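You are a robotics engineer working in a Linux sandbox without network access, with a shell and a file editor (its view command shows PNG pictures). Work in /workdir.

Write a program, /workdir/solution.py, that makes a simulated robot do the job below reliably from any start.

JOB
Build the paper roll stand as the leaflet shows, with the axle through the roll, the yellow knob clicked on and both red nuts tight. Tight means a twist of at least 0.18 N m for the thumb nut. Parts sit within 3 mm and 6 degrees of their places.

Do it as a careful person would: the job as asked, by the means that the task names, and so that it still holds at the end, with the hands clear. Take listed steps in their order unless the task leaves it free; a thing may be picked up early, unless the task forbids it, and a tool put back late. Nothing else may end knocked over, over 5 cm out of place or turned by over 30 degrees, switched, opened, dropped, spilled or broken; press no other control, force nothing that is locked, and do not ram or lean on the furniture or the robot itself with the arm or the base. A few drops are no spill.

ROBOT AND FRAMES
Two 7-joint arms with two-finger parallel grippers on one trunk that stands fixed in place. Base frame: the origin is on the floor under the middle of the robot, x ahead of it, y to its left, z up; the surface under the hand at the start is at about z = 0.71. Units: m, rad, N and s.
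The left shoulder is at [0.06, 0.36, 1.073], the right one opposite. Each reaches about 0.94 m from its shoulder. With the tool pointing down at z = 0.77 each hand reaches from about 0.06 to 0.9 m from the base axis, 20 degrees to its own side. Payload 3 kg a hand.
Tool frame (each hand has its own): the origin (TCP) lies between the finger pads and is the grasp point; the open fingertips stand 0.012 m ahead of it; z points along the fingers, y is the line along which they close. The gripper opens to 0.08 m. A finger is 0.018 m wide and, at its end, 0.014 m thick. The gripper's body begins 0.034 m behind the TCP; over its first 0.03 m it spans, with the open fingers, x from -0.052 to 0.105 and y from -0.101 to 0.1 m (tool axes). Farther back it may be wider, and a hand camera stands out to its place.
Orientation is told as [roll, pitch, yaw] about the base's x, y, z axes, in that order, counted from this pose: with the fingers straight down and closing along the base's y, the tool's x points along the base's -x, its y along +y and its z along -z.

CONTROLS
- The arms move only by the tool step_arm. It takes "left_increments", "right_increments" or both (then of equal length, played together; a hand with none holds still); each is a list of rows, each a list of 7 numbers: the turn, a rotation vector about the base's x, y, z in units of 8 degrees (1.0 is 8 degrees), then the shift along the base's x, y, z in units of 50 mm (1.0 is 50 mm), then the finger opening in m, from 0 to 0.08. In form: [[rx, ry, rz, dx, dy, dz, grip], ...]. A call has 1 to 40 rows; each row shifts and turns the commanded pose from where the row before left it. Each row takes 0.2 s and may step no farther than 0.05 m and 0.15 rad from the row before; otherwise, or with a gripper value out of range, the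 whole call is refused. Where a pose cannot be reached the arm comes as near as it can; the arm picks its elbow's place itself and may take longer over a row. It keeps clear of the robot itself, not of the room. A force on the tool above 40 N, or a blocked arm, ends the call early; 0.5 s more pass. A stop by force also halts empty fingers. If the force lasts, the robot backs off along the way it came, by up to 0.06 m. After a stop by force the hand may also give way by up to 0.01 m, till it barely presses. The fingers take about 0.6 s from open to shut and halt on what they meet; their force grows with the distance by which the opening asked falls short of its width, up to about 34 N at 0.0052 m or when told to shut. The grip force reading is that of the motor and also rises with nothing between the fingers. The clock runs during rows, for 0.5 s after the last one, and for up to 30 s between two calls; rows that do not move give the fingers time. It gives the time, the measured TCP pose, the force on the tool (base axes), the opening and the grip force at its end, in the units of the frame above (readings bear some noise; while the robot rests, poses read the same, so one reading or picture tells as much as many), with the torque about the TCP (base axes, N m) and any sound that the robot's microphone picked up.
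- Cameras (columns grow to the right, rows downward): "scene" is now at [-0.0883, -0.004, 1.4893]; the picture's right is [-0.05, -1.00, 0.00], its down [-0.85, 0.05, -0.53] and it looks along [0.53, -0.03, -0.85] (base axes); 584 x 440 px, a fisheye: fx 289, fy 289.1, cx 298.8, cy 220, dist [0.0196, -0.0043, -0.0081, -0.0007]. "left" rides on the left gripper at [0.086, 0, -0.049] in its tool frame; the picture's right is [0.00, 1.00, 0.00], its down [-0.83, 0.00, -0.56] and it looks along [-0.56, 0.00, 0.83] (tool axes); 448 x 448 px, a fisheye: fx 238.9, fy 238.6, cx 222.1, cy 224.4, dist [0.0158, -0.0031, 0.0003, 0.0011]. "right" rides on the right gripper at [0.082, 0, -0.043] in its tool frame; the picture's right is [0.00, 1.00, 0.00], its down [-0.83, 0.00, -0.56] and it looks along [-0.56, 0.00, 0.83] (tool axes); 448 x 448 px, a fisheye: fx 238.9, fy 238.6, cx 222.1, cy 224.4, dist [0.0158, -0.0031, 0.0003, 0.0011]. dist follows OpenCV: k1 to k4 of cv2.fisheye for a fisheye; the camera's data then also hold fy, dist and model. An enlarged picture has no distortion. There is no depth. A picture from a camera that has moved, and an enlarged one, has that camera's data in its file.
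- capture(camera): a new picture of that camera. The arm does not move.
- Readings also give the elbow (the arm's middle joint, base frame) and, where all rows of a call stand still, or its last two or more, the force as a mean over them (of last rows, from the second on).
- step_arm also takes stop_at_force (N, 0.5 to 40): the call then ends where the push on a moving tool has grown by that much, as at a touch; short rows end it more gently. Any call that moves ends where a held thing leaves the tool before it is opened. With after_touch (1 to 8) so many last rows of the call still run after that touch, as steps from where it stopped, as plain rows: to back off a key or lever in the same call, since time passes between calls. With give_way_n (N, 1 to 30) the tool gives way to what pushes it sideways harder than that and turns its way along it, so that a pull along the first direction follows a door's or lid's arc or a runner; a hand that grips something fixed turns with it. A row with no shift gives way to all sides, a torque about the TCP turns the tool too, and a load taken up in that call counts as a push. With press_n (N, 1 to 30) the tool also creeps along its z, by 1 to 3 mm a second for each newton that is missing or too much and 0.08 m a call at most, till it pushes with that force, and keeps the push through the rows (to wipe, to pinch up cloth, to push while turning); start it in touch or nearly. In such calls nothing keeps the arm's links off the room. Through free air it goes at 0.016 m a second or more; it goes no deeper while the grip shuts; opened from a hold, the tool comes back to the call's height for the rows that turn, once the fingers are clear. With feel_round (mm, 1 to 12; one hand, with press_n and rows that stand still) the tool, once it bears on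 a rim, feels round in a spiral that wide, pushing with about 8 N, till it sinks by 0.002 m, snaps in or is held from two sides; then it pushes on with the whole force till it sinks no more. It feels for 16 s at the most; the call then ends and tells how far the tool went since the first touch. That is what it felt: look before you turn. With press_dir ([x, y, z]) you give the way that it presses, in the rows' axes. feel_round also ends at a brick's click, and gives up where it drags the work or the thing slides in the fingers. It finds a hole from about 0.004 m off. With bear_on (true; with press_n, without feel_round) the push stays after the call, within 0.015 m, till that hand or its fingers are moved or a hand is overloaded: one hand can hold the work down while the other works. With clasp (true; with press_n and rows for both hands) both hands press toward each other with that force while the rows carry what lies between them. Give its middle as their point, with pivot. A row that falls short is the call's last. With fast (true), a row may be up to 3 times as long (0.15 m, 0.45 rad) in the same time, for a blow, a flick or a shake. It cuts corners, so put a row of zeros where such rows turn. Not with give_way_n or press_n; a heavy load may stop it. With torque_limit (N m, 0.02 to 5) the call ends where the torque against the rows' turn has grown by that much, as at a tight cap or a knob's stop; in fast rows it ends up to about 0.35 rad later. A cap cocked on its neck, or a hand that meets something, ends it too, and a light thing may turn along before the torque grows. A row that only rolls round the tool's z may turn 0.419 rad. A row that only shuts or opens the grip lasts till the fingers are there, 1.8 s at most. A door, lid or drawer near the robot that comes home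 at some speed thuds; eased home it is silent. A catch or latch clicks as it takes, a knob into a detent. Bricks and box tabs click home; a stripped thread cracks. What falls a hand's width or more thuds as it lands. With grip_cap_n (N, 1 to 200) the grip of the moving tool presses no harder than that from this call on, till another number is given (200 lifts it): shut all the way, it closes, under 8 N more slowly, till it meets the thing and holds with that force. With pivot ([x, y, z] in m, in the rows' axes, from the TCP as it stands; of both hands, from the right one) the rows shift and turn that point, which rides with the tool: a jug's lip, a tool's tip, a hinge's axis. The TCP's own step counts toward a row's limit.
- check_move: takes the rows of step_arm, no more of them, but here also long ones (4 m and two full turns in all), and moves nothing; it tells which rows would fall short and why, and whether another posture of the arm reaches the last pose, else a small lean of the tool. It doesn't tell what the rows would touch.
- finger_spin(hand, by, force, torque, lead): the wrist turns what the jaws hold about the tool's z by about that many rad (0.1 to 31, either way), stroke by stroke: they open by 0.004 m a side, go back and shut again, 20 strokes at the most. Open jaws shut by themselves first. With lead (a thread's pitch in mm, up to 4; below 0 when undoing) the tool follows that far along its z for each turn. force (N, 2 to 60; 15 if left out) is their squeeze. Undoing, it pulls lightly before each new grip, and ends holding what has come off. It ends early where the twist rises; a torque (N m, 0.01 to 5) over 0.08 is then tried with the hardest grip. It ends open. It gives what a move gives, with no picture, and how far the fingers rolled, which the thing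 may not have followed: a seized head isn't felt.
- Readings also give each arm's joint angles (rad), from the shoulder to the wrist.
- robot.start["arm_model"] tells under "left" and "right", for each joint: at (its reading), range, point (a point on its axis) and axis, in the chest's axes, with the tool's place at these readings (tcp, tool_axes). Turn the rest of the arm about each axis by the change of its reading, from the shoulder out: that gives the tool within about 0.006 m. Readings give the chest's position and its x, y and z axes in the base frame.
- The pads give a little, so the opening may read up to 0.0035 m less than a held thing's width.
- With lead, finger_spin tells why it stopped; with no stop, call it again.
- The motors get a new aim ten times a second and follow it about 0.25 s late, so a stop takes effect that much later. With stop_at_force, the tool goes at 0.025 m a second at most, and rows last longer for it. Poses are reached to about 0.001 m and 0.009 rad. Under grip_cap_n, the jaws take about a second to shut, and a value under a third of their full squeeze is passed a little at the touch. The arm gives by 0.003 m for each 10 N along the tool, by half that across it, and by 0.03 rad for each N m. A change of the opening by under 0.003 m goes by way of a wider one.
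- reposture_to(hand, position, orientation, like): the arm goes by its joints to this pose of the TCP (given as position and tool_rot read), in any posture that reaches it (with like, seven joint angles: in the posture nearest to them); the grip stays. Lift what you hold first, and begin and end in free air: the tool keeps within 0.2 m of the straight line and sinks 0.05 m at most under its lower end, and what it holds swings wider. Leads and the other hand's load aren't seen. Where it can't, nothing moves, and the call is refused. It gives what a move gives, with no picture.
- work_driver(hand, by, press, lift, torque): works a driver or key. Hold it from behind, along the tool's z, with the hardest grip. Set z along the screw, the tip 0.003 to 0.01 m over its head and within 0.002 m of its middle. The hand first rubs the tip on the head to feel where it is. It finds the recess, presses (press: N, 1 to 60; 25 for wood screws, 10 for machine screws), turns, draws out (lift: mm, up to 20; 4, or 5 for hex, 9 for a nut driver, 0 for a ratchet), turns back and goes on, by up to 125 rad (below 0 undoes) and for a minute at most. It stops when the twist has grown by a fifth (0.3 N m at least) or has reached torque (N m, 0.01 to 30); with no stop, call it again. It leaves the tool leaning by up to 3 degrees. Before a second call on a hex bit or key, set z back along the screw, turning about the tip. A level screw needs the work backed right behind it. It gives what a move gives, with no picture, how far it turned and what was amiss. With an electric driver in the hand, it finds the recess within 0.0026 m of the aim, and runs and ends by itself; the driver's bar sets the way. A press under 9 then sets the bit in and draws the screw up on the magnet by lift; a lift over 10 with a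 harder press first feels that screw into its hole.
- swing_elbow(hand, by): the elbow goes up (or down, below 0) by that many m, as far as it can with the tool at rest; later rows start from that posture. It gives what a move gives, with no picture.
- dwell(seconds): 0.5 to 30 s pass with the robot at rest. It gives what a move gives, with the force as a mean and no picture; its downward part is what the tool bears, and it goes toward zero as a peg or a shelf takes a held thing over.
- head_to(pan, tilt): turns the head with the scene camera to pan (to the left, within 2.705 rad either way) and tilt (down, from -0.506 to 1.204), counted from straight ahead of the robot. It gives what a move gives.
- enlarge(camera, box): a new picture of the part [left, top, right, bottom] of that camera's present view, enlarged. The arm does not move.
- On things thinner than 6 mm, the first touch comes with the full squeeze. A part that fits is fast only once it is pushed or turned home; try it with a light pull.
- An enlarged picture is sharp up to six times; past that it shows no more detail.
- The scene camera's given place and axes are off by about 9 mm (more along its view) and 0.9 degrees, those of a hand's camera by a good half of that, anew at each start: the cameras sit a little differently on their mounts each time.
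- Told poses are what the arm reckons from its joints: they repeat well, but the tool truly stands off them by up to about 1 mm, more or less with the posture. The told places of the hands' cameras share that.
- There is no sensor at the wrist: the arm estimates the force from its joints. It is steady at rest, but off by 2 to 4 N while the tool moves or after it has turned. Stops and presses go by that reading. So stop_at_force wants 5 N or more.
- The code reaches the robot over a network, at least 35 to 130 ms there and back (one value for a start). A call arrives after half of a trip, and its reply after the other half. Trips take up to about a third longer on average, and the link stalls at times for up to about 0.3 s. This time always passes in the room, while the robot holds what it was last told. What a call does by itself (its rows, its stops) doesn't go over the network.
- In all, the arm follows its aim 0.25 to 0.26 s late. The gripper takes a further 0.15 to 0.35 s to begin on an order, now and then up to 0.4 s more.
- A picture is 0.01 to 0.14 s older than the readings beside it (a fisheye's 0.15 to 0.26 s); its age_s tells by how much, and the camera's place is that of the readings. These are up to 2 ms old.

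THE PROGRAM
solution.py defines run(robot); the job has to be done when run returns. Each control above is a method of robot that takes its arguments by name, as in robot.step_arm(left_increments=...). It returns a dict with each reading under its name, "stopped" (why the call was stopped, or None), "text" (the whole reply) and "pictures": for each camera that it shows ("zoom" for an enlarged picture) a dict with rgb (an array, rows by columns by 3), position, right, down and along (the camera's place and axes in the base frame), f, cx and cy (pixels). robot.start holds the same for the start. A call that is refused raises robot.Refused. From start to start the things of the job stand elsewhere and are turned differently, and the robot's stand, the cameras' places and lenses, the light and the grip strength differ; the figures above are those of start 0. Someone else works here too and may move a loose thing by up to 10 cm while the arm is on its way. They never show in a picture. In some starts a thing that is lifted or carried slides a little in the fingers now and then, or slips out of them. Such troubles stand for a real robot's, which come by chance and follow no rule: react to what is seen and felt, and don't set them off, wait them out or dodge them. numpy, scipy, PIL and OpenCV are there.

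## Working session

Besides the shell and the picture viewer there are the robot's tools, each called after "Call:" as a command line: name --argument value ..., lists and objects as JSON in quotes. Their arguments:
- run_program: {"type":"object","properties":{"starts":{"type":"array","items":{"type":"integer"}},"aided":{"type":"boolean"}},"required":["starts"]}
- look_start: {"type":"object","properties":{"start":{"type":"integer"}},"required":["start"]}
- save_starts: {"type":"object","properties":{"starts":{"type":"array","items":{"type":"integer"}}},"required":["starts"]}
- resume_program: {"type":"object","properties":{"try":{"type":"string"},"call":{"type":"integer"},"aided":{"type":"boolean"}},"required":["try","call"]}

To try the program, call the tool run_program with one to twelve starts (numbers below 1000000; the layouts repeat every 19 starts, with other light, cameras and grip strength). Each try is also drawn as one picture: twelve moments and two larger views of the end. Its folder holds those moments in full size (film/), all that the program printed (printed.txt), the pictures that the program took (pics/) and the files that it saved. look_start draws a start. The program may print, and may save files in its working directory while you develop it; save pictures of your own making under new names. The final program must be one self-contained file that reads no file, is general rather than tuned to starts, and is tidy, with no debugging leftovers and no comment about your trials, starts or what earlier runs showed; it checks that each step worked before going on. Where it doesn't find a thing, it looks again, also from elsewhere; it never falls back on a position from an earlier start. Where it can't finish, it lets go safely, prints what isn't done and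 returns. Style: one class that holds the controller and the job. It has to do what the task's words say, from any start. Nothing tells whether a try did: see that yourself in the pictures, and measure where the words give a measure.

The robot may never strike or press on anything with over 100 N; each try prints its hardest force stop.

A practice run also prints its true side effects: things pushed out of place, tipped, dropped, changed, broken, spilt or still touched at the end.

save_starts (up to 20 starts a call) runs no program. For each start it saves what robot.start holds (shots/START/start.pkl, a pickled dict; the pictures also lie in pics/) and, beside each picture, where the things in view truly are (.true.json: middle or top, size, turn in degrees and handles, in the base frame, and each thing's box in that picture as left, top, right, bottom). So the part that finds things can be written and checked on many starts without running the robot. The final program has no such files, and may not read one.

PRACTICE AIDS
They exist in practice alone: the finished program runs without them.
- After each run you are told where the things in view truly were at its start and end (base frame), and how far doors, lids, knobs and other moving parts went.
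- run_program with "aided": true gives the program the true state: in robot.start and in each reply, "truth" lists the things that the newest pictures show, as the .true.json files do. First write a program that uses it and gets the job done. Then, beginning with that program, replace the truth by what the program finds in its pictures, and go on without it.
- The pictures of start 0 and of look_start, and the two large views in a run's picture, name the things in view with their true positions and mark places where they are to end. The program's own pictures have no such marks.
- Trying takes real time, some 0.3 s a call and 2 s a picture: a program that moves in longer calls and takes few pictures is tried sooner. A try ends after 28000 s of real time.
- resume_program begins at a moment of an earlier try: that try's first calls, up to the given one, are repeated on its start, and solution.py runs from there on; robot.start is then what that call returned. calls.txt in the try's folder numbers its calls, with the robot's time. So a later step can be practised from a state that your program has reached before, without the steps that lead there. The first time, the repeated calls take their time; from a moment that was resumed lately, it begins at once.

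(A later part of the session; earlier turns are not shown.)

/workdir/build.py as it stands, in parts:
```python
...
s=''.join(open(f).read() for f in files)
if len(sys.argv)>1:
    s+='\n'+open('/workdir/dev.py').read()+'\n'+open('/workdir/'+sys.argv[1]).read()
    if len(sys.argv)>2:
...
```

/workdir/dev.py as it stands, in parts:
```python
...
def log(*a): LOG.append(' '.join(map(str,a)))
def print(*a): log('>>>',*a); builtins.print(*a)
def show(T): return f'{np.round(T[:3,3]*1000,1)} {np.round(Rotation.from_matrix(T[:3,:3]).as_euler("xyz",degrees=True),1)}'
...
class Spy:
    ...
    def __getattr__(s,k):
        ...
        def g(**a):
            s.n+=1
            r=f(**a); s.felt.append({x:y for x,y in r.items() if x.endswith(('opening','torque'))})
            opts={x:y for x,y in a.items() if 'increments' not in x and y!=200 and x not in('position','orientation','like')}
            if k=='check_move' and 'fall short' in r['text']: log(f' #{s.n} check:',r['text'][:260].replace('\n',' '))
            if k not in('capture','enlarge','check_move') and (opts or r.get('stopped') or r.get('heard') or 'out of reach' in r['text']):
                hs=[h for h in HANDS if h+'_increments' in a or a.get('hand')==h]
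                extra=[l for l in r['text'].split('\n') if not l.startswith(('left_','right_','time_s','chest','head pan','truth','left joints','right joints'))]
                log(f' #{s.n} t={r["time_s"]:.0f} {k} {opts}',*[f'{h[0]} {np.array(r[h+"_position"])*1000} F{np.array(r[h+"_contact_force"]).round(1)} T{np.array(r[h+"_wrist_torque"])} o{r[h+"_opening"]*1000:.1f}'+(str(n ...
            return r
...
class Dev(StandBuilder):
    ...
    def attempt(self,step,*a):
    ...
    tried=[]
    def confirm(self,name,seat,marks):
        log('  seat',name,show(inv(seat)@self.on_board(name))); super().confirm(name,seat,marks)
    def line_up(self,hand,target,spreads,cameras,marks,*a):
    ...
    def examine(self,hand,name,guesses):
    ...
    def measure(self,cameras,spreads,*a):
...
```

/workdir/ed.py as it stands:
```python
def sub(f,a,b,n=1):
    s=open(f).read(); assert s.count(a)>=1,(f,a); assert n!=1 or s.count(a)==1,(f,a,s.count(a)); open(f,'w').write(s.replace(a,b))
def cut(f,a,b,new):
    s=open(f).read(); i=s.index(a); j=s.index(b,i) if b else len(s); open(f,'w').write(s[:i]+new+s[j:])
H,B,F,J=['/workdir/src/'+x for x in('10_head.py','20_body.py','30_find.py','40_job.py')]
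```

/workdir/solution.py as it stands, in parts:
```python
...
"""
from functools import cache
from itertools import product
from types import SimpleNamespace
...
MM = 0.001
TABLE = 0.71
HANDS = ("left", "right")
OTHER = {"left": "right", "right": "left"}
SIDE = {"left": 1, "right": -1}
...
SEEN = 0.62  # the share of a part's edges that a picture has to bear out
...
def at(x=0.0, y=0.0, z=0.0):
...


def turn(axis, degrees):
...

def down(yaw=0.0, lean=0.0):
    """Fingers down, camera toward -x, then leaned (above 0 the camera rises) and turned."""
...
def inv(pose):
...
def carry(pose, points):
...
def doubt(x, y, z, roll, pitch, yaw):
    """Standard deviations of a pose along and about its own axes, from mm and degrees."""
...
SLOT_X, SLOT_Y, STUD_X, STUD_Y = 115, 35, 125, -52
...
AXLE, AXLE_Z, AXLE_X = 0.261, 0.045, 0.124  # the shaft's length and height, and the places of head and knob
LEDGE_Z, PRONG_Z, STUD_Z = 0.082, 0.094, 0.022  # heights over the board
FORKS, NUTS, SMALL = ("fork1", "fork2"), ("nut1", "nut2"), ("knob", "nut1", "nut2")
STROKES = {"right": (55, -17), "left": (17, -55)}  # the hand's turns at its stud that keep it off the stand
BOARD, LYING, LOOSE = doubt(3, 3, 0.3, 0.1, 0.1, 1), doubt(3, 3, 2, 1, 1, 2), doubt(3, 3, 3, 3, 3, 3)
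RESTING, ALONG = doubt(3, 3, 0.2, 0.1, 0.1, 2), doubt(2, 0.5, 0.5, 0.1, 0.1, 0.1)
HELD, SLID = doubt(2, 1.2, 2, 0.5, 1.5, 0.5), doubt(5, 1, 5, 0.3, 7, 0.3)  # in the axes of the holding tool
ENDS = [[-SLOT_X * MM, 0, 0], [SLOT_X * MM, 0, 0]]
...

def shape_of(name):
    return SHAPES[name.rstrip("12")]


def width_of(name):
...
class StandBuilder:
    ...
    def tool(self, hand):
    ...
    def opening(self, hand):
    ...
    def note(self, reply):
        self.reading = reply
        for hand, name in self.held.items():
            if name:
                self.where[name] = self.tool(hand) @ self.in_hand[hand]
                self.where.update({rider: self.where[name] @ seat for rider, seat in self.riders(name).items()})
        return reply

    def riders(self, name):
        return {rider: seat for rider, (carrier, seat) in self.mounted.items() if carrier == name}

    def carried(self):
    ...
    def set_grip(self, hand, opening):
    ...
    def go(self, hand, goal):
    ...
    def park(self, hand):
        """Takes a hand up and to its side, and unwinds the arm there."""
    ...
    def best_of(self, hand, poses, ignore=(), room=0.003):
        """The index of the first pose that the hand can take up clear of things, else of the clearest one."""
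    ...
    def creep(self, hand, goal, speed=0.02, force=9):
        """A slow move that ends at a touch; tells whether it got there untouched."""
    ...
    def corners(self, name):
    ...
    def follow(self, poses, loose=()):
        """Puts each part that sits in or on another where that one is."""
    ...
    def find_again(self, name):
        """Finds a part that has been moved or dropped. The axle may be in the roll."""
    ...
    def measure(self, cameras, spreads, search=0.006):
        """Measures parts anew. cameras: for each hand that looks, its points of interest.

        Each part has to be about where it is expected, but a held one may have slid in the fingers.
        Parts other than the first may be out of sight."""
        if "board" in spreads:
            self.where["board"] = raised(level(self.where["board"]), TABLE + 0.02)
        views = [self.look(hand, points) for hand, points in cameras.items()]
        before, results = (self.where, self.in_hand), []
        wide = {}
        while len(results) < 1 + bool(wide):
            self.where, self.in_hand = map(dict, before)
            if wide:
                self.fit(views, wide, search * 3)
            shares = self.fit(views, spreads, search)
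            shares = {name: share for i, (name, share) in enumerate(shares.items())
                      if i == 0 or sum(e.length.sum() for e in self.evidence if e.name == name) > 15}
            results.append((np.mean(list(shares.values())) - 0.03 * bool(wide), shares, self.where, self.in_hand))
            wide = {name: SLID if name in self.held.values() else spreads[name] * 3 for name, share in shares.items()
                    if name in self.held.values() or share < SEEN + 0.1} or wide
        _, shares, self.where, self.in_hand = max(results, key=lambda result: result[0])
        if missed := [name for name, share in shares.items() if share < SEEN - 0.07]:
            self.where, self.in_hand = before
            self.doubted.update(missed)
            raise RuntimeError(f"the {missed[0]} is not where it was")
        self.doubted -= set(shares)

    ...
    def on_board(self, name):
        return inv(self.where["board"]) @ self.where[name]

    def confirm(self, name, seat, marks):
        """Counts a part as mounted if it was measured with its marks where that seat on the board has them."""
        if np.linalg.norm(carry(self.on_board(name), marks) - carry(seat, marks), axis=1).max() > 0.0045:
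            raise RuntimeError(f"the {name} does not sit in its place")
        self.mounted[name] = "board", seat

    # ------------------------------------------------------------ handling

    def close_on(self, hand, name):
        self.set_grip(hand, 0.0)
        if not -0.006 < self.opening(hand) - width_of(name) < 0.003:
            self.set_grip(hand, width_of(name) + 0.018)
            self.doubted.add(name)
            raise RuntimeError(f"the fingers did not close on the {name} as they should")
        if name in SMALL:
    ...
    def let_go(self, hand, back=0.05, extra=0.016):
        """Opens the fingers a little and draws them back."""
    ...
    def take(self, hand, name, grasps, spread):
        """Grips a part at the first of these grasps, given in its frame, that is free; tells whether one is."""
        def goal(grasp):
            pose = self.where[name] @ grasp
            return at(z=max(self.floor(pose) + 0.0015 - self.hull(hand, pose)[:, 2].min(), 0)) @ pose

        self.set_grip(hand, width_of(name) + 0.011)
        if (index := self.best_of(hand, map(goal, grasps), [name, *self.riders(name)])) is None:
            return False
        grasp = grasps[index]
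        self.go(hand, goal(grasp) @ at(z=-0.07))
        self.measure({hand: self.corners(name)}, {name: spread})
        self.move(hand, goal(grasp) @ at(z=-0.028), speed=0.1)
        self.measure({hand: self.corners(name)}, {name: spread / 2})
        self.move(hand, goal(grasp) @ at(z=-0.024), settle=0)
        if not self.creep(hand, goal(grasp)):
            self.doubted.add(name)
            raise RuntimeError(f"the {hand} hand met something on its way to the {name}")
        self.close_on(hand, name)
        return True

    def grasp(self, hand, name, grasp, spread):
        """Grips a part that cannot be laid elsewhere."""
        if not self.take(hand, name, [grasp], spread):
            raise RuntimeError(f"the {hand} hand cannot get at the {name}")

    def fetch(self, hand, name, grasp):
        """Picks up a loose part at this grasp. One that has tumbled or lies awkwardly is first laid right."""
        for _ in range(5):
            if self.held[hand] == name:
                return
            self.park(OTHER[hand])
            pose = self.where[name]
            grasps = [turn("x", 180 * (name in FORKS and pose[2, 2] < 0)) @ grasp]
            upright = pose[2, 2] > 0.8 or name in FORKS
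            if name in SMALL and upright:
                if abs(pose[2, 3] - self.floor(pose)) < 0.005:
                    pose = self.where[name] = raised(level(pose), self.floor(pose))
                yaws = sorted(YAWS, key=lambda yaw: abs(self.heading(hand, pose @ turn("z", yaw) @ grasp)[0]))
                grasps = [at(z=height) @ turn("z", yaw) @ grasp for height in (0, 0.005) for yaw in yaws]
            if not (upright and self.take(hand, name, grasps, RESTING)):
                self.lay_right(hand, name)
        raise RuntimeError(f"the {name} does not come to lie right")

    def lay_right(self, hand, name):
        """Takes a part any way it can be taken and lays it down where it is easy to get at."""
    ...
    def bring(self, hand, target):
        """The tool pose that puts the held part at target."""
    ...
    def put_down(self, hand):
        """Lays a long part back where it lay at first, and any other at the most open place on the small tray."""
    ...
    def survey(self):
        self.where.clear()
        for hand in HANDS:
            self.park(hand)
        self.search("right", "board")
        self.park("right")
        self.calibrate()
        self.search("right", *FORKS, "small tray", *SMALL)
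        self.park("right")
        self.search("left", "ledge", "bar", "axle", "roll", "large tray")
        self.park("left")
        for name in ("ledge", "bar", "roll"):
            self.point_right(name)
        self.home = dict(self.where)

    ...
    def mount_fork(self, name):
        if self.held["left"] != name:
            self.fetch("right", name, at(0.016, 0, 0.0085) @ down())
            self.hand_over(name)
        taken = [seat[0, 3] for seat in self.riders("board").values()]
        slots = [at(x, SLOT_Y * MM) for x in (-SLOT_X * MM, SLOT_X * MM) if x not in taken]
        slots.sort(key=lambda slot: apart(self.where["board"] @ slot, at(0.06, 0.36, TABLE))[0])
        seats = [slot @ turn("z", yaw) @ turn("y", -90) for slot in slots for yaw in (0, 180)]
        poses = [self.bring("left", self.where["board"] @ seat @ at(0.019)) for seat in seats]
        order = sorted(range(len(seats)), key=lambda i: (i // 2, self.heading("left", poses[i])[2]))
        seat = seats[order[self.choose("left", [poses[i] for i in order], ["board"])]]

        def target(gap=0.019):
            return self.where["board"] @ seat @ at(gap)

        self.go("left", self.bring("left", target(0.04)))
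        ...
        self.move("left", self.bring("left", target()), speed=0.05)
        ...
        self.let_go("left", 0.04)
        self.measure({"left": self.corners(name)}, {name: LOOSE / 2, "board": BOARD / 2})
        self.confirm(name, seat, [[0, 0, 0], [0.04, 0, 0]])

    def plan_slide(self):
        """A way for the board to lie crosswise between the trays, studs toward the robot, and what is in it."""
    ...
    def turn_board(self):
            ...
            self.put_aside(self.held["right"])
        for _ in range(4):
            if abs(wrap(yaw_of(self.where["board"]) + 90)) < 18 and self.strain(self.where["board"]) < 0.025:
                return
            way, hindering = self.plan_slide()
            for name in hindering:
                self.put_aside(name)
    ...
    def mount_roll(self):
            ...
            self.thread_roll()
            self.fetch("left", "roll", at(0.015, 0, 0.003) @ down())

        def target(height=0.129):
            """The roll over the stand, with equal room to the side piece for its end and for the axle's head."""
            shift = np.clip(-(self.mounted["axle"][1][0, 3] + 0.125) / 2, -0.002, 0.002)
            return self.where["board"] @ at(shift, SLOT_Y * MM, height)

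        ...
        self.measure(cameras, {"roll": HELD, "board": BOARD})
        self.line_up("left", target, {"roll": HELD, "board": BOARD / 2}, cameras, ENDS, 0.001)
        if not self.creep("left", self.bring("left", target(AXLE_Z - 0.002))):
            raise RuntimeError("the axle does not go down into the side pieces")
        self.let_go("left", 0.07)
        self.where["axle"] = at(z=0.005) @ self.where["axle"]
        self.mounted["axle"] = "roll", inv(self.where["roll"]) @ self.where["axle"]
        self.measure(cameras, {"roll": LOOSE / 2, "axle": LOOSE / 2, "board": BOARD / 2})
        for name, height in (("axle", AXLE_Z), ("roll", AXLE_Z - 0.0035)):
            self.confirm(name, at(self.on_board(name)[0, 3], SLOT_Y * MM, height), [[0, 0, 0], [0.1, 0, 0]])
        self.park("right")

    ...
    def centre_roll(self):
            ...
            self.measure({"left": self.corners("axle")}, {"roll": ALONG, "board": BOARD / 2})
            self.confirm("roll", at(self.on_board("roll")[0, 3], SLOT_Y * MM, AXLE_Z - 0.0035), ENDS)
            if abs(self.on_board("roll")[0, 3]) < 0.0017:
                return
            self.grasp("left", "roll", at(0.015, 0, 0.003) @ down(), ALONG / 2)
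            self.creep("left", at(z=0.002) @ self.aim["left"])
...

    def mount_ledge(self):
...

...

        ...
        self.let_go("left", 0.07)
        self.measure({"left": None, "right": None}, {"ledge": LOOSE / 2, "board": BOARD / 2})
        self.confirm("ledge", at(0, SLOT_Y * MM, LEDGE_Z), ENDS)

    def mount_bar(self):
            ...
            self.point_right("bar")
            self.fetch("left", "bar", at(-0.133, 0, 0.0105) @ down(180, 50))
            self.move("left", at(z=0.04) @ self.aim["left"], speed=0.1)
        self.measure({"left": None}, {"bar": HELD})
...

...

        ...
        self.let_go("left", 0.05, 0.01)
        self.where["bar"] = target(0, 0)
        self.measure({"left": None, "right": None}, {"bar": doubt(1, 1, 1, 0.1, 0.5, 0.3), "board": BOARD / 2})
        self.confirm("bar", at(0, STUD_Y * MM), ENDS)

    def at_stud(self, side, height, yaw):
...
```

View /workdir/tmp/a.png

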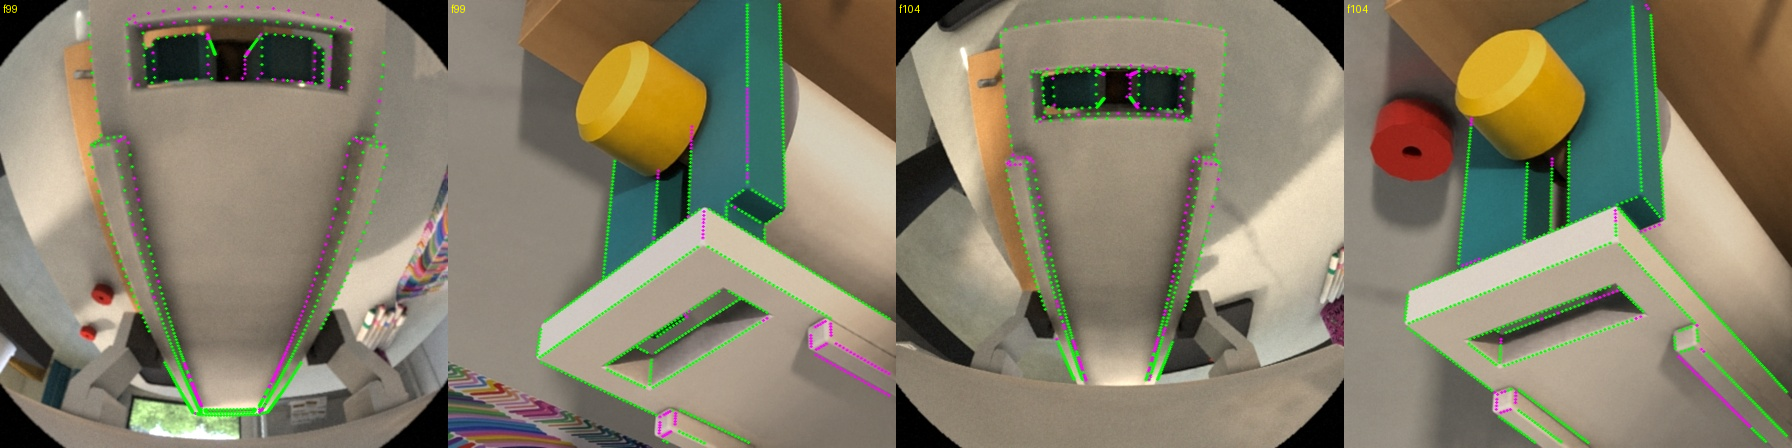

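```bash
cd /workdir && python3 - <<'E'
from ed import *
sub(H,"from functools import cache\n","from contextlib import suppress\nfrom functools import cache\n")
sub(H,"LEDGE_Z, PRONG_Z, STUD_Z = 0.082, 0.094, 0.022  # heights over the board","ROLL_Z, LEDGE_Z, PRONG_Z, STUD_Z = 0.0415, 0.082, 0.094, 0.022  # heights over the board")
sub(H,"\n\n\ndef shape_of(name):","\nROLL_GRASP = at(-0.003, 0, 0.003) @ down(0, 10)  # where roll and axle balance, the camera over the side piece\n\n\ndef shape_of(name):")
sub(F,"""        if missed := [name for name, share in shares.items() if share < SEEN - 0.07]:
""","""        glimpsed = set(list(shares)[1:]) & set(self.riders("board"))
        if missed := [name for name, share in shares.items() if share < SEEN - (0.25 if name in glimpsed else 0.07)]:
""")
cut(F,"    def confirm(self, name, seat, marks):","    # ------------------------------------------------------------ handling",'''    def confirm(self, name, seat, cameras, spread=LOOSE / 2):
        """Counts a part as mounted once it is seen in that seat on the board; in doubt, a closer look decides."""
        def sits():
            marks = [[0, 0, 0], [0.04, 0, 0]] if name in FORKS else ENDS
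            off = np.linalg.norm(carry(self.on_board(name), marks) - carry(seat, marks), axis=1).max()
            return off < 0.0045 and not self.doubted

        self.where[name] = self.where["board"] @ seat
        with suppress(RuntimeError):
            self.measure(cameras, {name: spread, "board": BOARD / 2})
        if not sits():
            self.find_again("board")
            if not (self.examine("left", name, [self.where["board"] @ seat]) and sits()):
                self.doubted.add(name)
                raise RuntimeError(f"the {name} does not sit in its place")
        self.mounted[name] = "board", seat

''')
sub(F,"""        self.set_grip(hand, width_of(name) + 0.011)
        if (index := self.best_of(hand, map(goal, grasps), [name, *self.riders(name)], back=0.07)) is None:
""","""        self.set_grip(hand, width_of(name) + 0.011)
        within = ["axle"] if name == "roll" and "axle" in self.mounted else []
        if (index := self.best_of(hand, map(goal, grasps), [name, *within], back=0.07)) is None:
""")
sub(F,"""        for _ in range(5):
            if self.held[hand] == name:
                return
            self.park(OTHER[hand])
""","""        for _ in range(4):
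            if self.held[hand] == name:
                return
            self.park(OTHER[hand])
""")
sub(F,"""            if not (upright and self.take(hand, name, grasps, RESTING)):
                self.lay_right(hand, name)
""","""            if upright and self.take(hand, name, grasps, RESTING):
                return
            self.lay_right(hand, name)
""")
sub(F,"""    def grasp(self, hand, name, grasp, spread):""",'''    def deepen(self, hand, depth):
        """Slips the fingers further down over what they hold, opened so little that they pass a rim beside it."""
        name = self.held[hand]
        self.let_go(hand, 0, width_of(name) + 0.0015 - self.opening(hand))
        self.creep(hand, at(z=-depth) @ self.aim[hand], 0.005, 6)
        self.close_on(hand, name)

    def grasp(self, hand, name, grasp, spread):''')
sub(F,"""        for hand, name in self.held.items():
            if name and (name in self.mounted or name == self.held[OTHER[hand]]):
                self.let_go(hand)
            elif name and hand in self.entry:
                self.creep(hand, self.entry.pop(hand), 0.03, 15)
            elif not name and self.aim[hand][2, 3] < TABLE + 0.25:
                self.let_go(hand, 0.05, 0.016 * (self.grip[hand] == 0))
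""","""        for hand, name in self.held.items():
            with suppress(RuntimeError):
                if name and (name in self.mounted or name == self.held[OTHER[hand]]):
                    self.let_go(hand)
                elif name and hand in self.entry:
                    self.creep(hand, self.entry.pop(hand), 0.03, 15)
                elif not name and self.aim[hand][2, 3] < TABLE + 0.25:
                    self.let_go(hand, 0.05, 0.016 * (self.grip[hand] == 0))
""")
sub(J,"""        self.measure({"left": self.corners(name)}, {name: LOOSE / 2, "board": BOARD / 2})
        self.confirm(name, seat, [[0, 0, 0], [0.04, 0, 0]])
""","""        self.confirm(name, seat, {"left": self.corners(name)})
""")
sub(J,"""            self.fetch("left", "roll", at(0.015, 0, 0.003) @ down())
""","""            self.fetch("left", "roll", ROLL_GRASP)
        depth = self.riders("roll")["axle"][0, 3]
""")
sub(J,"shift = np.clip(-(self.mounted[\"axle\"][1][0, 3] + 0.125) / 2, -0.002, 0.002)\n            return self.where[\"board\"] @ at(shift, SLOT_Y * MM, height)",
 "return self.where[\"board\"] @ at(np.clip(-(depth + 0.125) / 2, -0.002, 0.002), SLOT_Y * MM, height)")
sub(J,"""        self.line_up("left", target, {"roll": HELD, "board": BOARD / 2}, cameras, ENDS, 0.001)
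""","""        self.line_up("left", target, {"roll": HELD, "board": BOARD / 2}, cameras, ENDS, 0.001)
        self.measure({"right": cameras["right"]}, {"axle": doubt(5, 2, 2, 0.1, 0.2, 0.2)}, 0.012)
        if abs((inv(self.where["roll"]) @ self.where["axle"])[0, 3] - depth) > 0.007:
            self.doubted |= {"roll", "axle"}
            raise RuntimeError("the axle has slid in the roll")
""")
cut(J,"""        self.let_go("left", 0.07)
        self.where["axle"] = at(z=0.005)""","""        self.park("right")

    def slide(""","""        self.let_go("left", 0.07)
        along = self.on_board("roll")[0, 3]
        self.confirm("roll", at(along, SLOT_Y * MM, ROLL_Z), cameras)
        self.mounted["axle"] = "board", at(along + depth, SLOT_Y * MM, AXLE_Z)
        self.follow(self.where)
""")
sub(J,"""            self.confirm("roll", at(self.on_board("roll")[0, 3], SLOT_Y * MM, AXLE_Z - 0.0035), ENDS)
""","""            self.mounted["roll"] = "board", at(self.on_board("roll")[0, 3], SLOT_Y * MM, ROLL_Z)
""")
sub(J,"""self.grasp("left", "roll", at(0.015, 0, 0.003) @ down(), ALONG / 2)""","""self.grasp("left", "roll", ROLL_GRASP, ALONG / 2)""")
sub(J,"""        self.measure({"left": None, "right": None}, {"ledge": LOOSE / 2, "board": BOARD / 2})
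        self.confirm("ledge", at(0, SLOT_Y * MM, LEDGE_Z), ENDS)
""","""        self.confirm("ledge", at(0, SLOT_Y * MM, LEDGE_Z), dict.fromkeys(HANDS))
""")
sub(J,"""at(-0.133, 0, 0.0105) @ down(180, 50))
""","""at(-0.133, 0, 0.016) @ down(180, 50))
            self.deepen("left", 0.0055)
""")
sub(J,"""        self.where["bar"] = target(0, 0)
        self.measure({"left": None, "right": None}, {"bar": doubt(1, 1, 1, 0.1, 0.5, 0.3), "board": BOARD / 2})
        self.confirm("bar", at(0, STUD_Y * MM), ENDS)
""","""        self.confirm("bar", at(0, STUD_Y * MM), dict.fromkeys(HANDS), doubt(1, 1, 1, 0.1, 0.5, 0.3))
""")
sub('/workdir/dev.py',"""    def confirm(self,name,seat,marks):
        log('  seat',name,show(inv(seat)@self.on_board(name))); super().confirm(name,seat,marks)""","""    def confirm(self,name,seat,*a):
        try: super().confirm(name,seat,*a)
        finally: log('  seat',name,show(inv(seat)@self.on_board(name)))""")
sub('/workdir/dev.py',"log(f' #{s.n} check:',r['text'][:260].replace('\\n',' '))","log(f' #{s.n} check:',r['text'][:10],r['text'][r['text'].find('('):][:150].replace('\\n',' '))")
E
cat > t_kin.py <<'E'
def main(s):
    s.attempt(s.survey)
    def q(tag,h='right'): log('  Q',tag,s.tool(h)[:3,3]*1000,np.array(s.reading[h+'_joint angles']))
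    way,_=s.plan_slide(); B=way[-1]; log('board',show(B))
    def one(name):
        s.park('right'); s.examine('right',name,[s.where[name]]); q('examined'); s.park('right')
        s.fetch('right',name,at(z=0.017)@down(0,-15) if name=='knob' else at(z=0.016)@down()); q('fetched')
        back=s.aim['right']
        if name=='knob': t=B@at(AXLE_X+0.03,SLOT_Y*MM,AXLE_Z+0.04)@turn('y',90)
        else:
            side='right' if name=='nut1' else 'left'
            t=B@at(-SIDE[side]*STUD_X*MM,STUD_Y*MM,STUD_Z+0.032)@turn('z',90+STROKES[side][0])
        s.go('right',s.bring('right',t)); q('there')
        s.put_down('right'); s.doubted.clear(); q('down')
    for name in SMALL:
        if name=='knob' and abs(s.where[name][1,3]+.38)+abs(s.where[name][0,3]-.32)<.01: continue
        log('==',name,show(s.where[name]))
        try: one(name)
        except Exception as e:
            print('FAIL',name,e,[f.name for f in traceback.extract_tb(e.__traceback__)[1:]]); q('fail')
            s.attempt(s.clear_hands)
    s.park('right')
E
python3 build.py t_kin.py && python3 -m py_compile solution.py
```

```text
(no output)
```

Call:
run_program --starts '[3,4,8,9,13,18]'

```text
start 3: the program ran to its end; ended at 283 s after 157 calls; force stops 0; side effects: none; picture: runs/033_start3/film.png
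truly, at the start (base frame, m): roll stand board middle [0.41, 0.107, 0.731], turned 75.0 degrees; forked side piece middle [0.465, -0.163, 0.72], turned -110.0 degrees; forked side piece middle [0.482, -0.251, 0.72], turned -110.0 degrees; wooden axle middle [0.36, 0.489, 0.729], turned 178.0 degrees; drawing paper roll middle [0.428, 0.487, 0.742], turned 178.0 degrees; pen ledge middle [0.579, 0.229, 0.725], turned 85.0 degrees; paper clamp bar middle [0.31, 0.491, 0.726], turned -92.0 degrees; thumb nut middle [0.361, -0.295, 0.722], turned -97.0 degrees; thumb nut middle [0.276, -0.119, 0.718], turned 146.0 degrees; axle knob middle [0.254, -0.191, 0.72], turned 25.0 degrees; large black parts tray middle [0.434, 0.487, 0.719], turned -92.0 degrees; roll stand leaflet middle [0.737, 0.495, 0.843], turned -89.0 degrees; small black parts tray middle [0.436, -0.212, 0.715], turned -82.0 degrees; pine green marker cap middle [0.737, -0.191, 0.826], turned -74.0 degrees; emerald green marker cap middle [0.683, -0.047, 0.716], turned -77.0 degrees; salmon marker cap middle [0.749, -0.18, 0.829], turned -101.0 degrees
truly, at the end (base frame, m): roll stand board middle [0.41, 0.107, 0.731], turned 75.0 degrees; forked side piece middle [0.465, -0.163, 0.72], turned -102.0 degrees; forked side piece middle [0.482, -0.251, 0.72], turned -102.0 degrees; wooden axle middle [0.36, 0.489, 0.729], turned 178.0 degrees; drawing paper roll middle [0.428, 0.487, 0.742], turned 178.0 degrees; pen ledge middle [0.579, 0.229, 0.725], turned 85.0 degrees; paper clamp bar middle [0.31, 0.491, 0.726], turned -92.0 degrees; thumb nut middle [0.39, -0.27, 0.722], turned -22.0 degrees; thumb nut middle [0.376, -0.171, 0.722], turned 147.0 degrees; axle knob middle [0.383, -0.22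, 0.724], turned 25.0 degrees; large black parts tray middle [0.434, 0.487, 0.719], turned -92.0 degrees
FAIL knob the right hand has no way to get there ['one', 'go']

start 4: the program ran to its end; ended at 361 s after 264 calls; force stops 0; side effects: none; picture: runs/033_start4/film.png
truly, at the start (base frame, m): roll stand board middle [0.473, -0.011, 0.731], turned 127.0 degrees; forked side piece middle [0.452, -0.255, 0.72], turned 0.0 degrees; forked side piece middle [0.456, -0.345, 0.72], turned 0.0 degrees; wooden axle middle [0.394, 0.39, 0.729], turned -178.0 degrees; drawing paper roll middle [0.462, 0.392, 0.742], turned -178.0 degrees; pen ledge middle [0.553, 0.395, 0.729], turned -88.0 degrees; paper clamp bar middle [0.344, 0.389, 0.726], turned -88.0 degrees; thumb nut middle [0.267, -0.275, 0.718], turned -166.0 degrees; thumb nut middle [0.428, -0.445, 0.718], turned 152.0 degrees; axle knob middle [0.277, -0.146, 0.72], turned -11.0 degrees; pine green marker cap middle [0.737, -0.29, 0.826], turned -74.0 degrees; salmon marker cap middle [0.749, -0.28, 0.829], turned -101.0 degrees; yellow marker cap middle [0.762, -0.272, 0.825], turned -96.0 degrees; lilac marker cap middle [0.735, -0.331, 0.82], turned 26.0 degrees; mint green marker cap middle [0.749, -0.323, 0.823], turned 41.0 degrees; turquoise marker cap middle [0.777, -0.273, 0.825], turned -79.0 degrees
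truly, at the end (base frame, m): roll stand board middle [0.473, -0.011, 0.731], turned 127.0 degrees; forked side piece middle [0.452, -0.255, 0.72], turned 35.0 degrees; forked side piece middle [0.456, -0.345, 0.72], turned 40.0 degrees; wooden axle middle [0.394, 0.39, 0.729], turned -178.0 degrees; drawing paper roll middle [0.462, 0.392, 0.742], turned -178.0 degrees; pen ledge middle [0.553, 0.395, 0.729], turned -88.0 degrees; paper clamp bar middle [0.344, 0.389, 0.726], turned -88.0 degrees; thumb nut middle [0.367, -0.347, 0.722], turned -84.0 degrees; thumb nut middle [0.421, -0.357, 0.734], turned 160.0 degrees; axle knob middle [0.366, -0.297, 0.724], turned -12.0 degrees; large black parts tray middle [0.468, 0.393, 0.719], turned -88.0 degrees; small black parts tray middle [0.415, -0.3, 0.715], turned -90.0 degrees
FAIL nut2 a part slipped out of the fingers ['one', 'go', 'move', 'play']
Trouble: a part slipped out of the fingers.

start 8: the program ran to its end; ended at 272 s after 159 calls; force stops 0; side effects: none; picture: runs/033_start8/film.png
truly, at the start (base frame, m): roll stand board middle [0.503, -0.035, 0.731], turned -127.0 degrees; forked side piece middle [0.514, -0.291, 0.72], turned -1.0 degrees; forked side piece middle [0.517, -0.382, 0.72], turned -1.0 degrees; wooden axle middle [0.444, 0.328, 0.729], turned -176.0 degrees; drawing paper roll middle [0.512, 0.333, 0.742], turned -176.0 degrees; pen ledge middle [0.59, 0.344, 0.729], turned -85.0 degrees; paper clamp bar middle [0.395, 0.325, 0.726], turned -86.0 degrees; thumb nut middle [0.306, -0.358, 0.718], turned 81.0 degrees; thumb nut middle [0.335, -0.265, 0.718], turned 82.0 degrees; axle knob middle [0.308, -0.417, 0.72], turned -124.0 degrees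; pine green marker cap middle [0.787, -0.34, 0.826], turned -74.0 degrees; salmon marker cap middle [0.799, -0.33, 0.829], turned -101.0 degrees; lilac marker cap middle [0.785, -0.381, 0.82], turned 26.0 degrees; mint green marker cap middle [0.799, -0.373, 0.823], turned 41.0 degrees; yellow marker cap middle [0.812, -0.322, 0.825], turned -96.0 degrees; large black parts tray middle [0.518, 0.333, 0.719], turned -86.0 degrees
truly, at the end (base frame, m): roll stand board middle [0.503, -0.035, 0.731], turned -127.0 degrees; forked side piece middle [0.514, -0.291, 0.72], turned 0.0 degrees; forked side piece middle [0.517, -0.382, 0.72], turned 0.0 degrees; wooden axle middle [0.444, 0.328, 0.729], turned -176.0 degrees; drawing paper roll middle [0.512, 0.333, 0.742], turned -176.0 degrees; pen ledge middle [0.59, 0.344, 0.729], turned -85.0 degrees; paper clamp bar middle [0.395, 0.325, 0.726], turned -86.0 degrees; thumb nut middle [0.426, -0.386, 0.722], turned 81.0 degrees; thumb nut middle [0.428, -0.286, 0.722], turned 81.0 degrees; axle knob middle [0.427, -0.336, 0.724], turned -124.0 degrees; small black parts tray middle [0.477, -0.336, 0.715], turned -91.0 degrees; large black parts tray middle [0.518, 0.333, 0.719], turned -86.0 degrees

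start 9: the program ran to its end; ended at 278 s after 157 calls; force stops 0; side effects: none; picture: runs/033_start9/film.png
truly, at the start (base frame, m): roll stand board middle [0.521, 0.015, 0.731], turned -172.0 degrees; forked side piece middle [0.48, -0.332, 0.72], turned -75.0 degrees; forked side piece middle [0.482, -0.422, 0.72], turned -75.0 degrees; wooden axle middle [0.435, 0.353, 0.729], turned 174.0 degrees; drawing paper roll middle [0.503, 0.347, 0.742], turned 174.0 degrees; pen ledge middle [0.638, 0.295, 0.729], turned -101.0 degrees; paper clamp bar middle [0.385, 0.358, 0.726], turned -96.0 degrees; thumb nut middle [0.377, -0.191, 0.718], turned -51.0 degrees; thumb nut middle [0.475, -0.161, 0.718], turned -145.0 degrees; axle knob middle [0.451, -0.221, 0.72], turned 47.0 degrees; roll stand leaflet middle [0.805, 0.365, 0.843], turned -90.0 degrees; large black parts tray middle [0.509, 0.346, 0.719], turned -96.0 degrees; pine green marker cap middle [0.787, -0.34, 0.826], turned -74.0 degrees; salmon marker cap middle [0.799, -0.33, 0.829], turned -101.0 degrees; emerald green marker cap middle [0.733, -0.197, 0.716], turned -77.0 degrees; yellow marker cap middle [0.812, -0.322, 0.825], turned -96.0 degrees
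truly, at the end (base frame, m): roll stand board middle [0.521, 0.015, 0.731], turned -172.0 degrees; forked side piece middle [0.48, -0.332, 0.72], turned -72.0 degrees; forked side piece middle [0.482, -0.422, 0.72], turned -72.0 degrees; wooden axle middle [0.435, 0.353, 0.729], turned 174.0 degrees; drawing paper roll middle [0.503, 0.347, 0.742], turned 174.0 degrees; pen ledge middle [0.638, 0.295, 0.729], turned -101.0 degrees; paper clamp bar middle [0.385, 0.358, 0.726], turned -96.0 degrees; thumb nut middle [0.393, -0.423, 0.722], turned -51.0 degrees; thumb nut middle [0.394, -0.323, 0.722], turned -146.0 degrees; axle knob middle [0.393, -0.373, 0.724], turned 47.0 degrees; small black parts tray middle [0.443, -0.376, 0.715], turned -91.0 degrees; large black parts tray middle [0.509, 0.346, 0.719], turned -96.0 degrees

start 13: the program ran to its end; ended at 287 s after 159 calls; force stops 0; side effects: none; picture: runs/033_start13/film.png
truly, at the start (base frame, m): roll stand board middle [0.455, -0.045, 0.731], turned -168.0 degrees; forked side piece middle [0.409, -0.3, 0.72], turned 1.0 degrees; forked side piece middle [0.414, -0.39, 0.72], turned 1.0 degrees; wooden axle middle [0.395, 0.311, 0.729], turned -175.0 degrees; drawing paper roll middle [0.463, 0.318, 0.742], turned -175.0 degrees; pen ledge middle [0.553, 0.326, 0.729], turned -85.0 degrees; paper clamp bar middle [0.345, 0.307, 0.726], turned -85.0 degrees; thumb nut middle [0.415, -0.183, 0.718], turned -163.0 degrees; thumb nut middle [0.256, -0.181, 0.718], turned -120.0 degrees; axle knob middle [0.327, -0.197, 0.72], turned 49.0 degrees; pine green marker cap middle [0.737, -0.34, 0.826], turned -74.0 degrees; salmon marker cap middle [0.749, -0.33,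 0.829], turned -101.0 degrees; lilac marker cap middle [0.735, -0.381, 0.82], turned 26.0 degrees; yellow marker cap middle [0.762, -0.322, 0.825], turned -96.0 degrees; mint green marker cap middle [0.749, -0.373, 0.823], turned 41.0 degrees; turquoise marker cap middle [0.777, -0.323, 0.825], turned -79.0 degrees
truly, at the end (base frame, m): roll stand board middle [0.455, -0.045, 0.731], turned -168.0 degrees; forked side piece middle [0.409, -0.3, 0.72], turned -1.0 degrees; forked side piece middle [0.414, -0.39, 0.72], turned -1.0 degrees; wooden axle middle [0.395, 0.311, 0.729], turned -175.0 degrees; drawing paper roll middle [0.463, 0.318, 0.742], turned -175.0 degrees; pen ledge middle [0.553, 0.326, 0.729], turned -85.0 degrees; paper clamp bar middle [0.345, 0.307, 0.726], turned -85.0 degrees; thumb nut middle [0.323, -0.394, 0.722], turned -161.0 degrees; thumb nut middle [0.323, -0.295, 0.722], turned -120.0 degrees; axle knob middle [0.324, -0.344, 0.724], turned 50.0 degrees; small black parts tray middle [0.373, -0.346, 0.715], turned -89.0 degrees; large black parts tray middle [0.469, 0.318, 0.719], turned -85.0 degrees

start 18: the program ran to its end; ended at 269 s after 211 calls; force stops 0; side effects: none; picture: runs/033_start18/film.png
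truly, at the start (base frame, m): roll stand board middle [0.405, -0.039, 0.731], turned 87.0 degrees; forked side piece middle [0.471, -0.302, 0.72], turned 9.0 degrees; forked side piece middle [0.468, -0.392, 0.72], turned 10.0 degrees; wooden axle middle [0.39, 0.349, 0.729], turned 171.0 degrees; drawing paper roll middle [0.457, 0.339, 0.742], turned 171.0 degrees; pen ledge middle [0.547, 0.325, 0.729], turned -99.0 degrees; paper clamp bar middle [0.341, 0.357, 0.726], turned -99.0 degrees; thumb nut middle [0.263, 0.028, 0.718], turned 34.0 degrees; thumb nut middle [0.281, -0.305, 0.718], turned 98.0 degrees; axle knob middle [0.32, -0.38, 0.725], turned 176.0 degrees; small black parts tray middle [0.431, -0.344, 0.715], turned -94.0 degrees; pine green marker cap middle [0.737, -0.341, 0.826], turned -74.0 degrees; salmon marker cap middle [0.749, -0.33, 0.829], turned -101.0 degrees; emerald green marker cap middle [0.683, -0.197, 0.716], turned -77.0 degrees; lilac marker cap middle [0.735, -0.381, 0.82], turned 26.0 degrees; yellow marker cap middle [0.762, -0.322, 0.825], turned -96.0 degrees
truly, at the end (base frame, m): roll stand board middle [0.405, -0.039, 0.731], turned 87.0 degrees; forked side piece middle [0.471, -0.302, 0.72], turned 16.0 degrees; forked side piece middle [0.468, -0.392, 0.72], turned 16.0 degrees; wooden axle middle [0.39, 0.349, 0.729], turned 171.0 degrees; drawing paper roll middle [0.457, 0.339, 0.742], turned 171.0 degrees; pen ledge middle [0.547, 0.325, 0.729], turned -99.0 degrees; paper clamp bar middle [0.341, 0.357, 0.726], turned -99.0 degrees; thumb nut middle [0.377, -0.392, 0.722], turned 33.0 degrees; thumb nut middle [0.382, -0.341, 0.722], turned 172.0 degrees; axle knob middle [0.32, -0.38, 0.725], turned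 176.0 degrees; small black parts tray middle [0.431, -0.344, 0.715], turned -94.0 degrees; large black parts tray middle [0.463, 0.338, 0.719], turned -99.0 degrees
```

```bash
cd /workdir
for s in 3 4 18; do echo "=== $s"; awk '/^board /,0' runs/033_start$s/log.txt | grep -v "meas\|stop_at\|^ fit" | cut -c1-170 | awk '{k=($2=="check:")?substr($0,index($0,":")+20,45):$0; if($2=="check:"){c++; if(c<=2)print}else{if(c>2)print "   ..."c" checks"; c=0; print}}' | head -42; done
```

```text
=== 3
board [345.3  71.1 730. ] [   0.    0. -100.]
== knob [ 253.  -191.9  709.9] [0.1 0.  0. ]
 examine knob views 10 True [ 255.3 -191.3  709.7] [-0.2  0.1 -0. ] 0.80
  Q examined [ 240.  -222.5  799.3] [ 0.77  0.03  0.1   2.97  2.22  0.12 -2.66]
  Q fetched [ 254.7 -191.2  727.3] [-0.83 -0.86  2.34  2.81  2.31  0.45 -0.67]
 #78 check: right hand (row 18: joint 4, 5, 7 at its end (1 is at the shoulder); short by 0.001 m and 0.105 rad; another posture of the arm reaches the last pose)
 #81 t=154 reposture_to {'hand': 'right'} r [ 356.8 -563.1 1059.8] F[ 1.4  1.7 -0.7] T[-0.15  0.02 -0.03] o27.0[-0.6  -0.4  -0.    2.48  0.    1.33  0.  ] 
 #82 check: right hand (row 23: the arm would meet the robot's body; short by 0.006 m and 0.07 rad; another posture of the arm reaches the last pose)
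>>> FAIL knob the right hand has no way to get there ['one', 'go']
  Q fail [ 356.8 -563.1 1059.8] [-0.6  -0.4  -0.    2.48  0.    1.33  0.  ]
== begin clear_hands ()
 #91 t=172 reposture_to {'hand': 'right'} r [ 357.3 -563.  1060.4] F[ 0.8  0.6 -1. ] T[-0.04  0.18  0.06] o43.0[-0.6  -0.4   0.    2.48  0.    1.33  0.  ] 
== 2 call 91 t=172
== nut1 [ 276.6 -120.1  709.8] [0. 0. 0.]
 examine nut1 views 14 True [ 276.8 -119.3  710.1] [-0.1  0.2 -0. ] 0.81
  Q examined [ 263.8 -151.1  796.1] [ 1.11  0.27 -0.64  3.03 -0.92 -0.43  0.09]
 #100 check: right hand (row 8: joint 6, 7 at its end (1 is at the shoulder); short by 0.018 m and 0.052 rad; another posture of the arm reaches the last pose)
 #101 check: right hand (row 7: joint 6, 7 at its end (1 is at the shoulder); short by 0.008 m and 0.0 rad; another posture of the arm reaches the last pose)
 #103 t=193 reposture_to {'hand': 'right'} r [ 356.6 -563.7 1060.1] F[ 1.5 -0.7 -2.2] T[ 0.04  0.18 -0.04] o43.0[-0.59 -0.4  -0.01  2.48 -0.    1.33  0.  ] 
  Q fetched [ 276.7 -119.8  726.4] [ 0.84  0.46 -0.22  2.74 -1.06 -0.11  1.7 ]
  Q there [272.2 -43.2 799.8] [ 0.17  0.26  0.66  2.72 -0.67  0.26  0.67]
  Q down [ 376.6 -170.5  779.6] [ 0.07  0.28  0.33  2.75 -0.61  0.16  0.99]
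== nut2 [ 360.  -297.3  714.4] [-0.  0.  0.]
 examine nut2 views 18 True [ 360.  -295.8  717.4] [-0.2  0.6  0. ] 0.87
  Q examined [ 347.5 -328.1  800.5] [-1.27  0.25  1.38  3.02  0.79 -0.01 -2.  ]
 #135 t=246 reposture_to {'hand': 'right'} r [ 357.5 -563.3 1059.7] F[-0.2  0.6 -1. ] T[-0.12 -0.1   0.17] o42.8[-0.6  -0.4   0.    2.48 -0.    1.33  0.01] 
  Q fetched [ 360.1 -295.4  736.4] [ 0.28  0.4  -0.2   2.88 -0.56 -0.15  1.95]
  Q there [315.9 203.  805.7] [ 0.67  0.69  0.49  1.92 -0.51  0.67  1.35]
  Q down [ 390.1 -269.   786.5] [-0.21  0.21  0.33  2.84 -0.58  0.13  0.69]
=== 4
board [454.7  16.  730. ] [  0.   0. -90.]
== knob [ 278.  -144.4  709.7] [0. 0. 0.]
 examine knob views 9 True [ 277.5 -145.8  709.6] [-0.2  0.2 -0. ] 0.82
  Q examined [ 267.1 -179.6  813.3] [ 0.38  0.03  0.57  2.92  1.92  0.07 -2.27]
  Q fetched [ 278.  -147.   728.2] [-0.84 -0.91  2.3   2.72  2.13  0.44 -0.5 ]
 #78 t=144 reposture_to {'hand': 'right'} r [ 357.3 -563.5 1060.1] F[-2.2 -1.1  3.2] T[ 0.18  0.01 -0.13] o27.0[-0.59 -0.4  -0.01  2.48 -0.    1.33 -0.  ] 
  Q there [ 489.5 -155.1  815.2] [-0.25  0.56  0.31  2.36  1.48  1.15  0.27]
  Q down [ 353.1 -297.7  781.1] [ 1.11  0.33 -0.6   2.7   2.54  0.08 -1.98]
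== nut1 [ 267.1 -273.2  709.8] [0. 0. 0.]
 #94 check: right hand (row 14: joint 4 at its end (1 is at the shoulder); short by 0.019 m and 0.07 rad; no clear posture reaches the last pose from here; it does with t
 #95 check: right hand (row 12: the arm would meet the robot's body; short by 0.012 m and 0.035 rad; no clear posture reaches the last pose from here; it does with the to
   ...18 checks
 examine nut1 views 13 True [ 267.4 -274.1  710.9] [ 1.6 -0.4 -0. ] 0.83
  Q examined [ 275.4 -235.9  840.4] [-0.6  -0.76  1.62  2.87  0.66  0.94 -1.07]
 #118 t=194 reposture_to {'hand': 'right'} r [ 357.1 -563.7 1059.9] F[ 0.2 -1.5  1.1] T[ 0.22  0.08 -0.28] o42.9[-0.6  -0.4  -0.01  2.48  0.    1.33  0.  ] 
 #120 check: right hand (row 17: joint 4 at its end (1 is at the shoulder); short by 0.005 m and 0.0 rad; another posture of the arm reaches the last pose)
 #121 check: right hand (row 17: joint 4 at its end (1 is at the shoulder); short by 0.005 m and 0.0 rad; another posture of the arm reaches the last pose)
   ...47 checks
 examine nut1 views 17 True [ 367.7 -346.3  716.9] [-0.5  0.2  0. ] 0.88 0.77 0.48 0.46 0.42 0.49 0.31 0.40 0.58 0.52 0.56 0.40 0.47 0.48
  Q fetched [ 367.2 -346.2  736.6] [-1.35 -1.28  2.02  2.76  1.89  1.14 -0.45]
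 #205 t=269 reposture_to {'hand': 'right'} r [ 357.1 -563.1 1059.4] F[ 0.  -1.9  3.5] T[-0.12 -0.13  0.1 ] o26.9[-0.6  -0.4   0.    2.48 -0.    1.33  0.  ] 
  Q there [ 402.3 -109.4  805.5] [ 0.19  0.26  0.37  2.63 -0.32  0.28 -0.1 ]
  Q down [ 365.9 -347.   786.4] [-0.08  0.14  0.06  2.97 -0.2   0.03  0.18]
== nut2 [ 426.9 -444.8  709.7] [-0. -0. -0.]
 examine nut2 views 21 True [ 428.4 -444.1  710.2] [-0.2  0.2  0. ] 0.84
  Q examined [ 415.3 -479.8  811.6] [-0.88  0.16  0.53  2.74  0.54  0.33 -2.19]
  Q fetched [ 428.  -444.2  727.3] [-0.56  0.49  0.13  2.61 -1.    0.08  0.56]
>>> FAIL nut2 a part slipped out of the fingers ['one', 'go', 'move', 'play']
  Q fail [ 419.6 -251.5  776.4] [-0.34  0.33  0.45  2.71 -0.81  0.2   0.8 ]
== begin clear_hands ()
!! ['clear_hands:1637', 'put_down:1153', 'go:540', 'move:462', 'play:454']
>>> Trouble: a part slipped out of the fingers.
== T1 call 242 t=322
recover {'left': None, 'right': 'nut2'} set()
 #243 t=325 dwell {'seconds': 2} 
 spot nut2 view 25 [ 420.8 -359.2  725.3] [-6.7 -4.9  0.3] 0.87*1.0 0.82*0.9 0.80*1.0 0.80*1.0 0.80*0.9 0.79*0.9 0.77*0.9 0.77*0.9
 examine nut2 views 26 True [ 421.1 -356.3  728.2] [-0.4  0.4  0.3] 0.85 0.75 0.39 0.45 0.47 0.48 0.35 0.37 0.48 0.52 0.40 0.35 0.38 0.36
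 #264 t=361 reposture_to {'hand': 'right'} r [ 356.8 -563.4 1060.2] F[ 2.7 -2.1  1.3] T[0.37 0.58 0.38] o80.0[-0.6  -0.4   0.    2.48  0.    1.33  0.  ] 
recovered {'left': None, 'right': None}
== 2 call 264 t=361
=== 18
board [443.1 -40.2 730. ] [  0.  -0. -90.]
== nut1 [ 280.1 -305.3  709.9] [0. 0. 0.]
 #54 check: right hand (row 14: joint 4 at its end (1 is at the shoulder); short by 0.006 m and 0.017 rad; another posture of the arm reaches the last pose)
 #55 check: right hand (row 15: joint 4 at its end (1 is at the shoulder); short by 0.009 m and 0.035 rad; another posture of the arm reaches the last pose)
   ...20 checks
 examine nut1 views 9 True [ 281.4 -305.1  711. ] [ 1.8 -0.2 -0. ] 0.82
  Q examined [ 291.5 -263.4  832.8] [-0.72 -0.81  1.69  2.88  0.72  0.89 -1.19]
 #80 t=118 reposture_to {'hand': 'right'} r [ 357.4 -563.5 1060.1] F[-1.5 -1.2 -0.2] T[-0.07  0.02 -0.12] o79.9[-0.6  -0.4  -0.    2.48 -0.    1.33 -0.  ] 
 #82 check: right hand (row 17: joint 4 at its end (1 is at the shoulder); short by 0.021 m and 0.017 rad; another posture of the arm reaches the last pose)
 #83 check: right hand (row 17: joint 4 at its end (1 is at the shoulder); short by 0.021 m and 0.035 rad; another posture of the arm reaches the last pose)
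   ...49 checks
 examine nut1 views 13 True [ 380.4 -341.3  716.4] [-0.1  0.3 -0.4] 0.89 0.79 0.50 0.50 0.41 0.51 0.34 0.47 0.53 0.56 0.48 0.44 0.50 0.38
  Q fetched [ 379.8 -341.6  737.2] [-1.43 -1.18  2.03  2.72  1.83  1.03 -0.98]
 #169 t=191 reposture_to {'hand': 'right'} r [ 357.3 -563.3 1060. ] F[ 0.  -0.7  0.1] T[0.1  0.01 0.09] o26.7[-0.6  -0.4   0.    2.48  0.    1.32 -0.  ] 
  Q there [ 390.5 -165.1  805.1] [ 0.13  0.18  0.34  2.75 -0.29  0.22 -0.22]
  Q down [ 381.3 -340.7  786.8] [-0.04  0.15  0.06  2.93 -0.14  0.06  0.16]
== nut2 [261.9  29.1 710. ] [0. 0. 0.]
 examine nut2 views 17 True [263.   27.5 710.9] [-0.1  0.2  0. ] 0.82
  Q examined [254.9   2.7 811. ] [ 0.76  0.25  0.13  2.75 -0.71 -0.11  0.28]
 #191 t=235 reposture_to {'hand': 'right'} r [ 357.3 -563.2 1059.8] F[ 1.3 -0.8 -0.3] T[-0.22  0.18  0.06] o42.8[-0.61 -0.4   0.01  2.48  0.    1.32  0.  ] 
  Q fetched [263.2  27.2 727.5] [ 0.67  0.55  0.26  2.47 -0.79  0.18  1.68]
  Q there [390.9  84.7 800.2] [ 0.36  0.57  0.53  2.16 -0.56  0.54  1.01]
  Q down [ 378.1 -391.9  781.3] [-0.55  0.2   0.27  2.89 -0.67  0.08  0.37]
```

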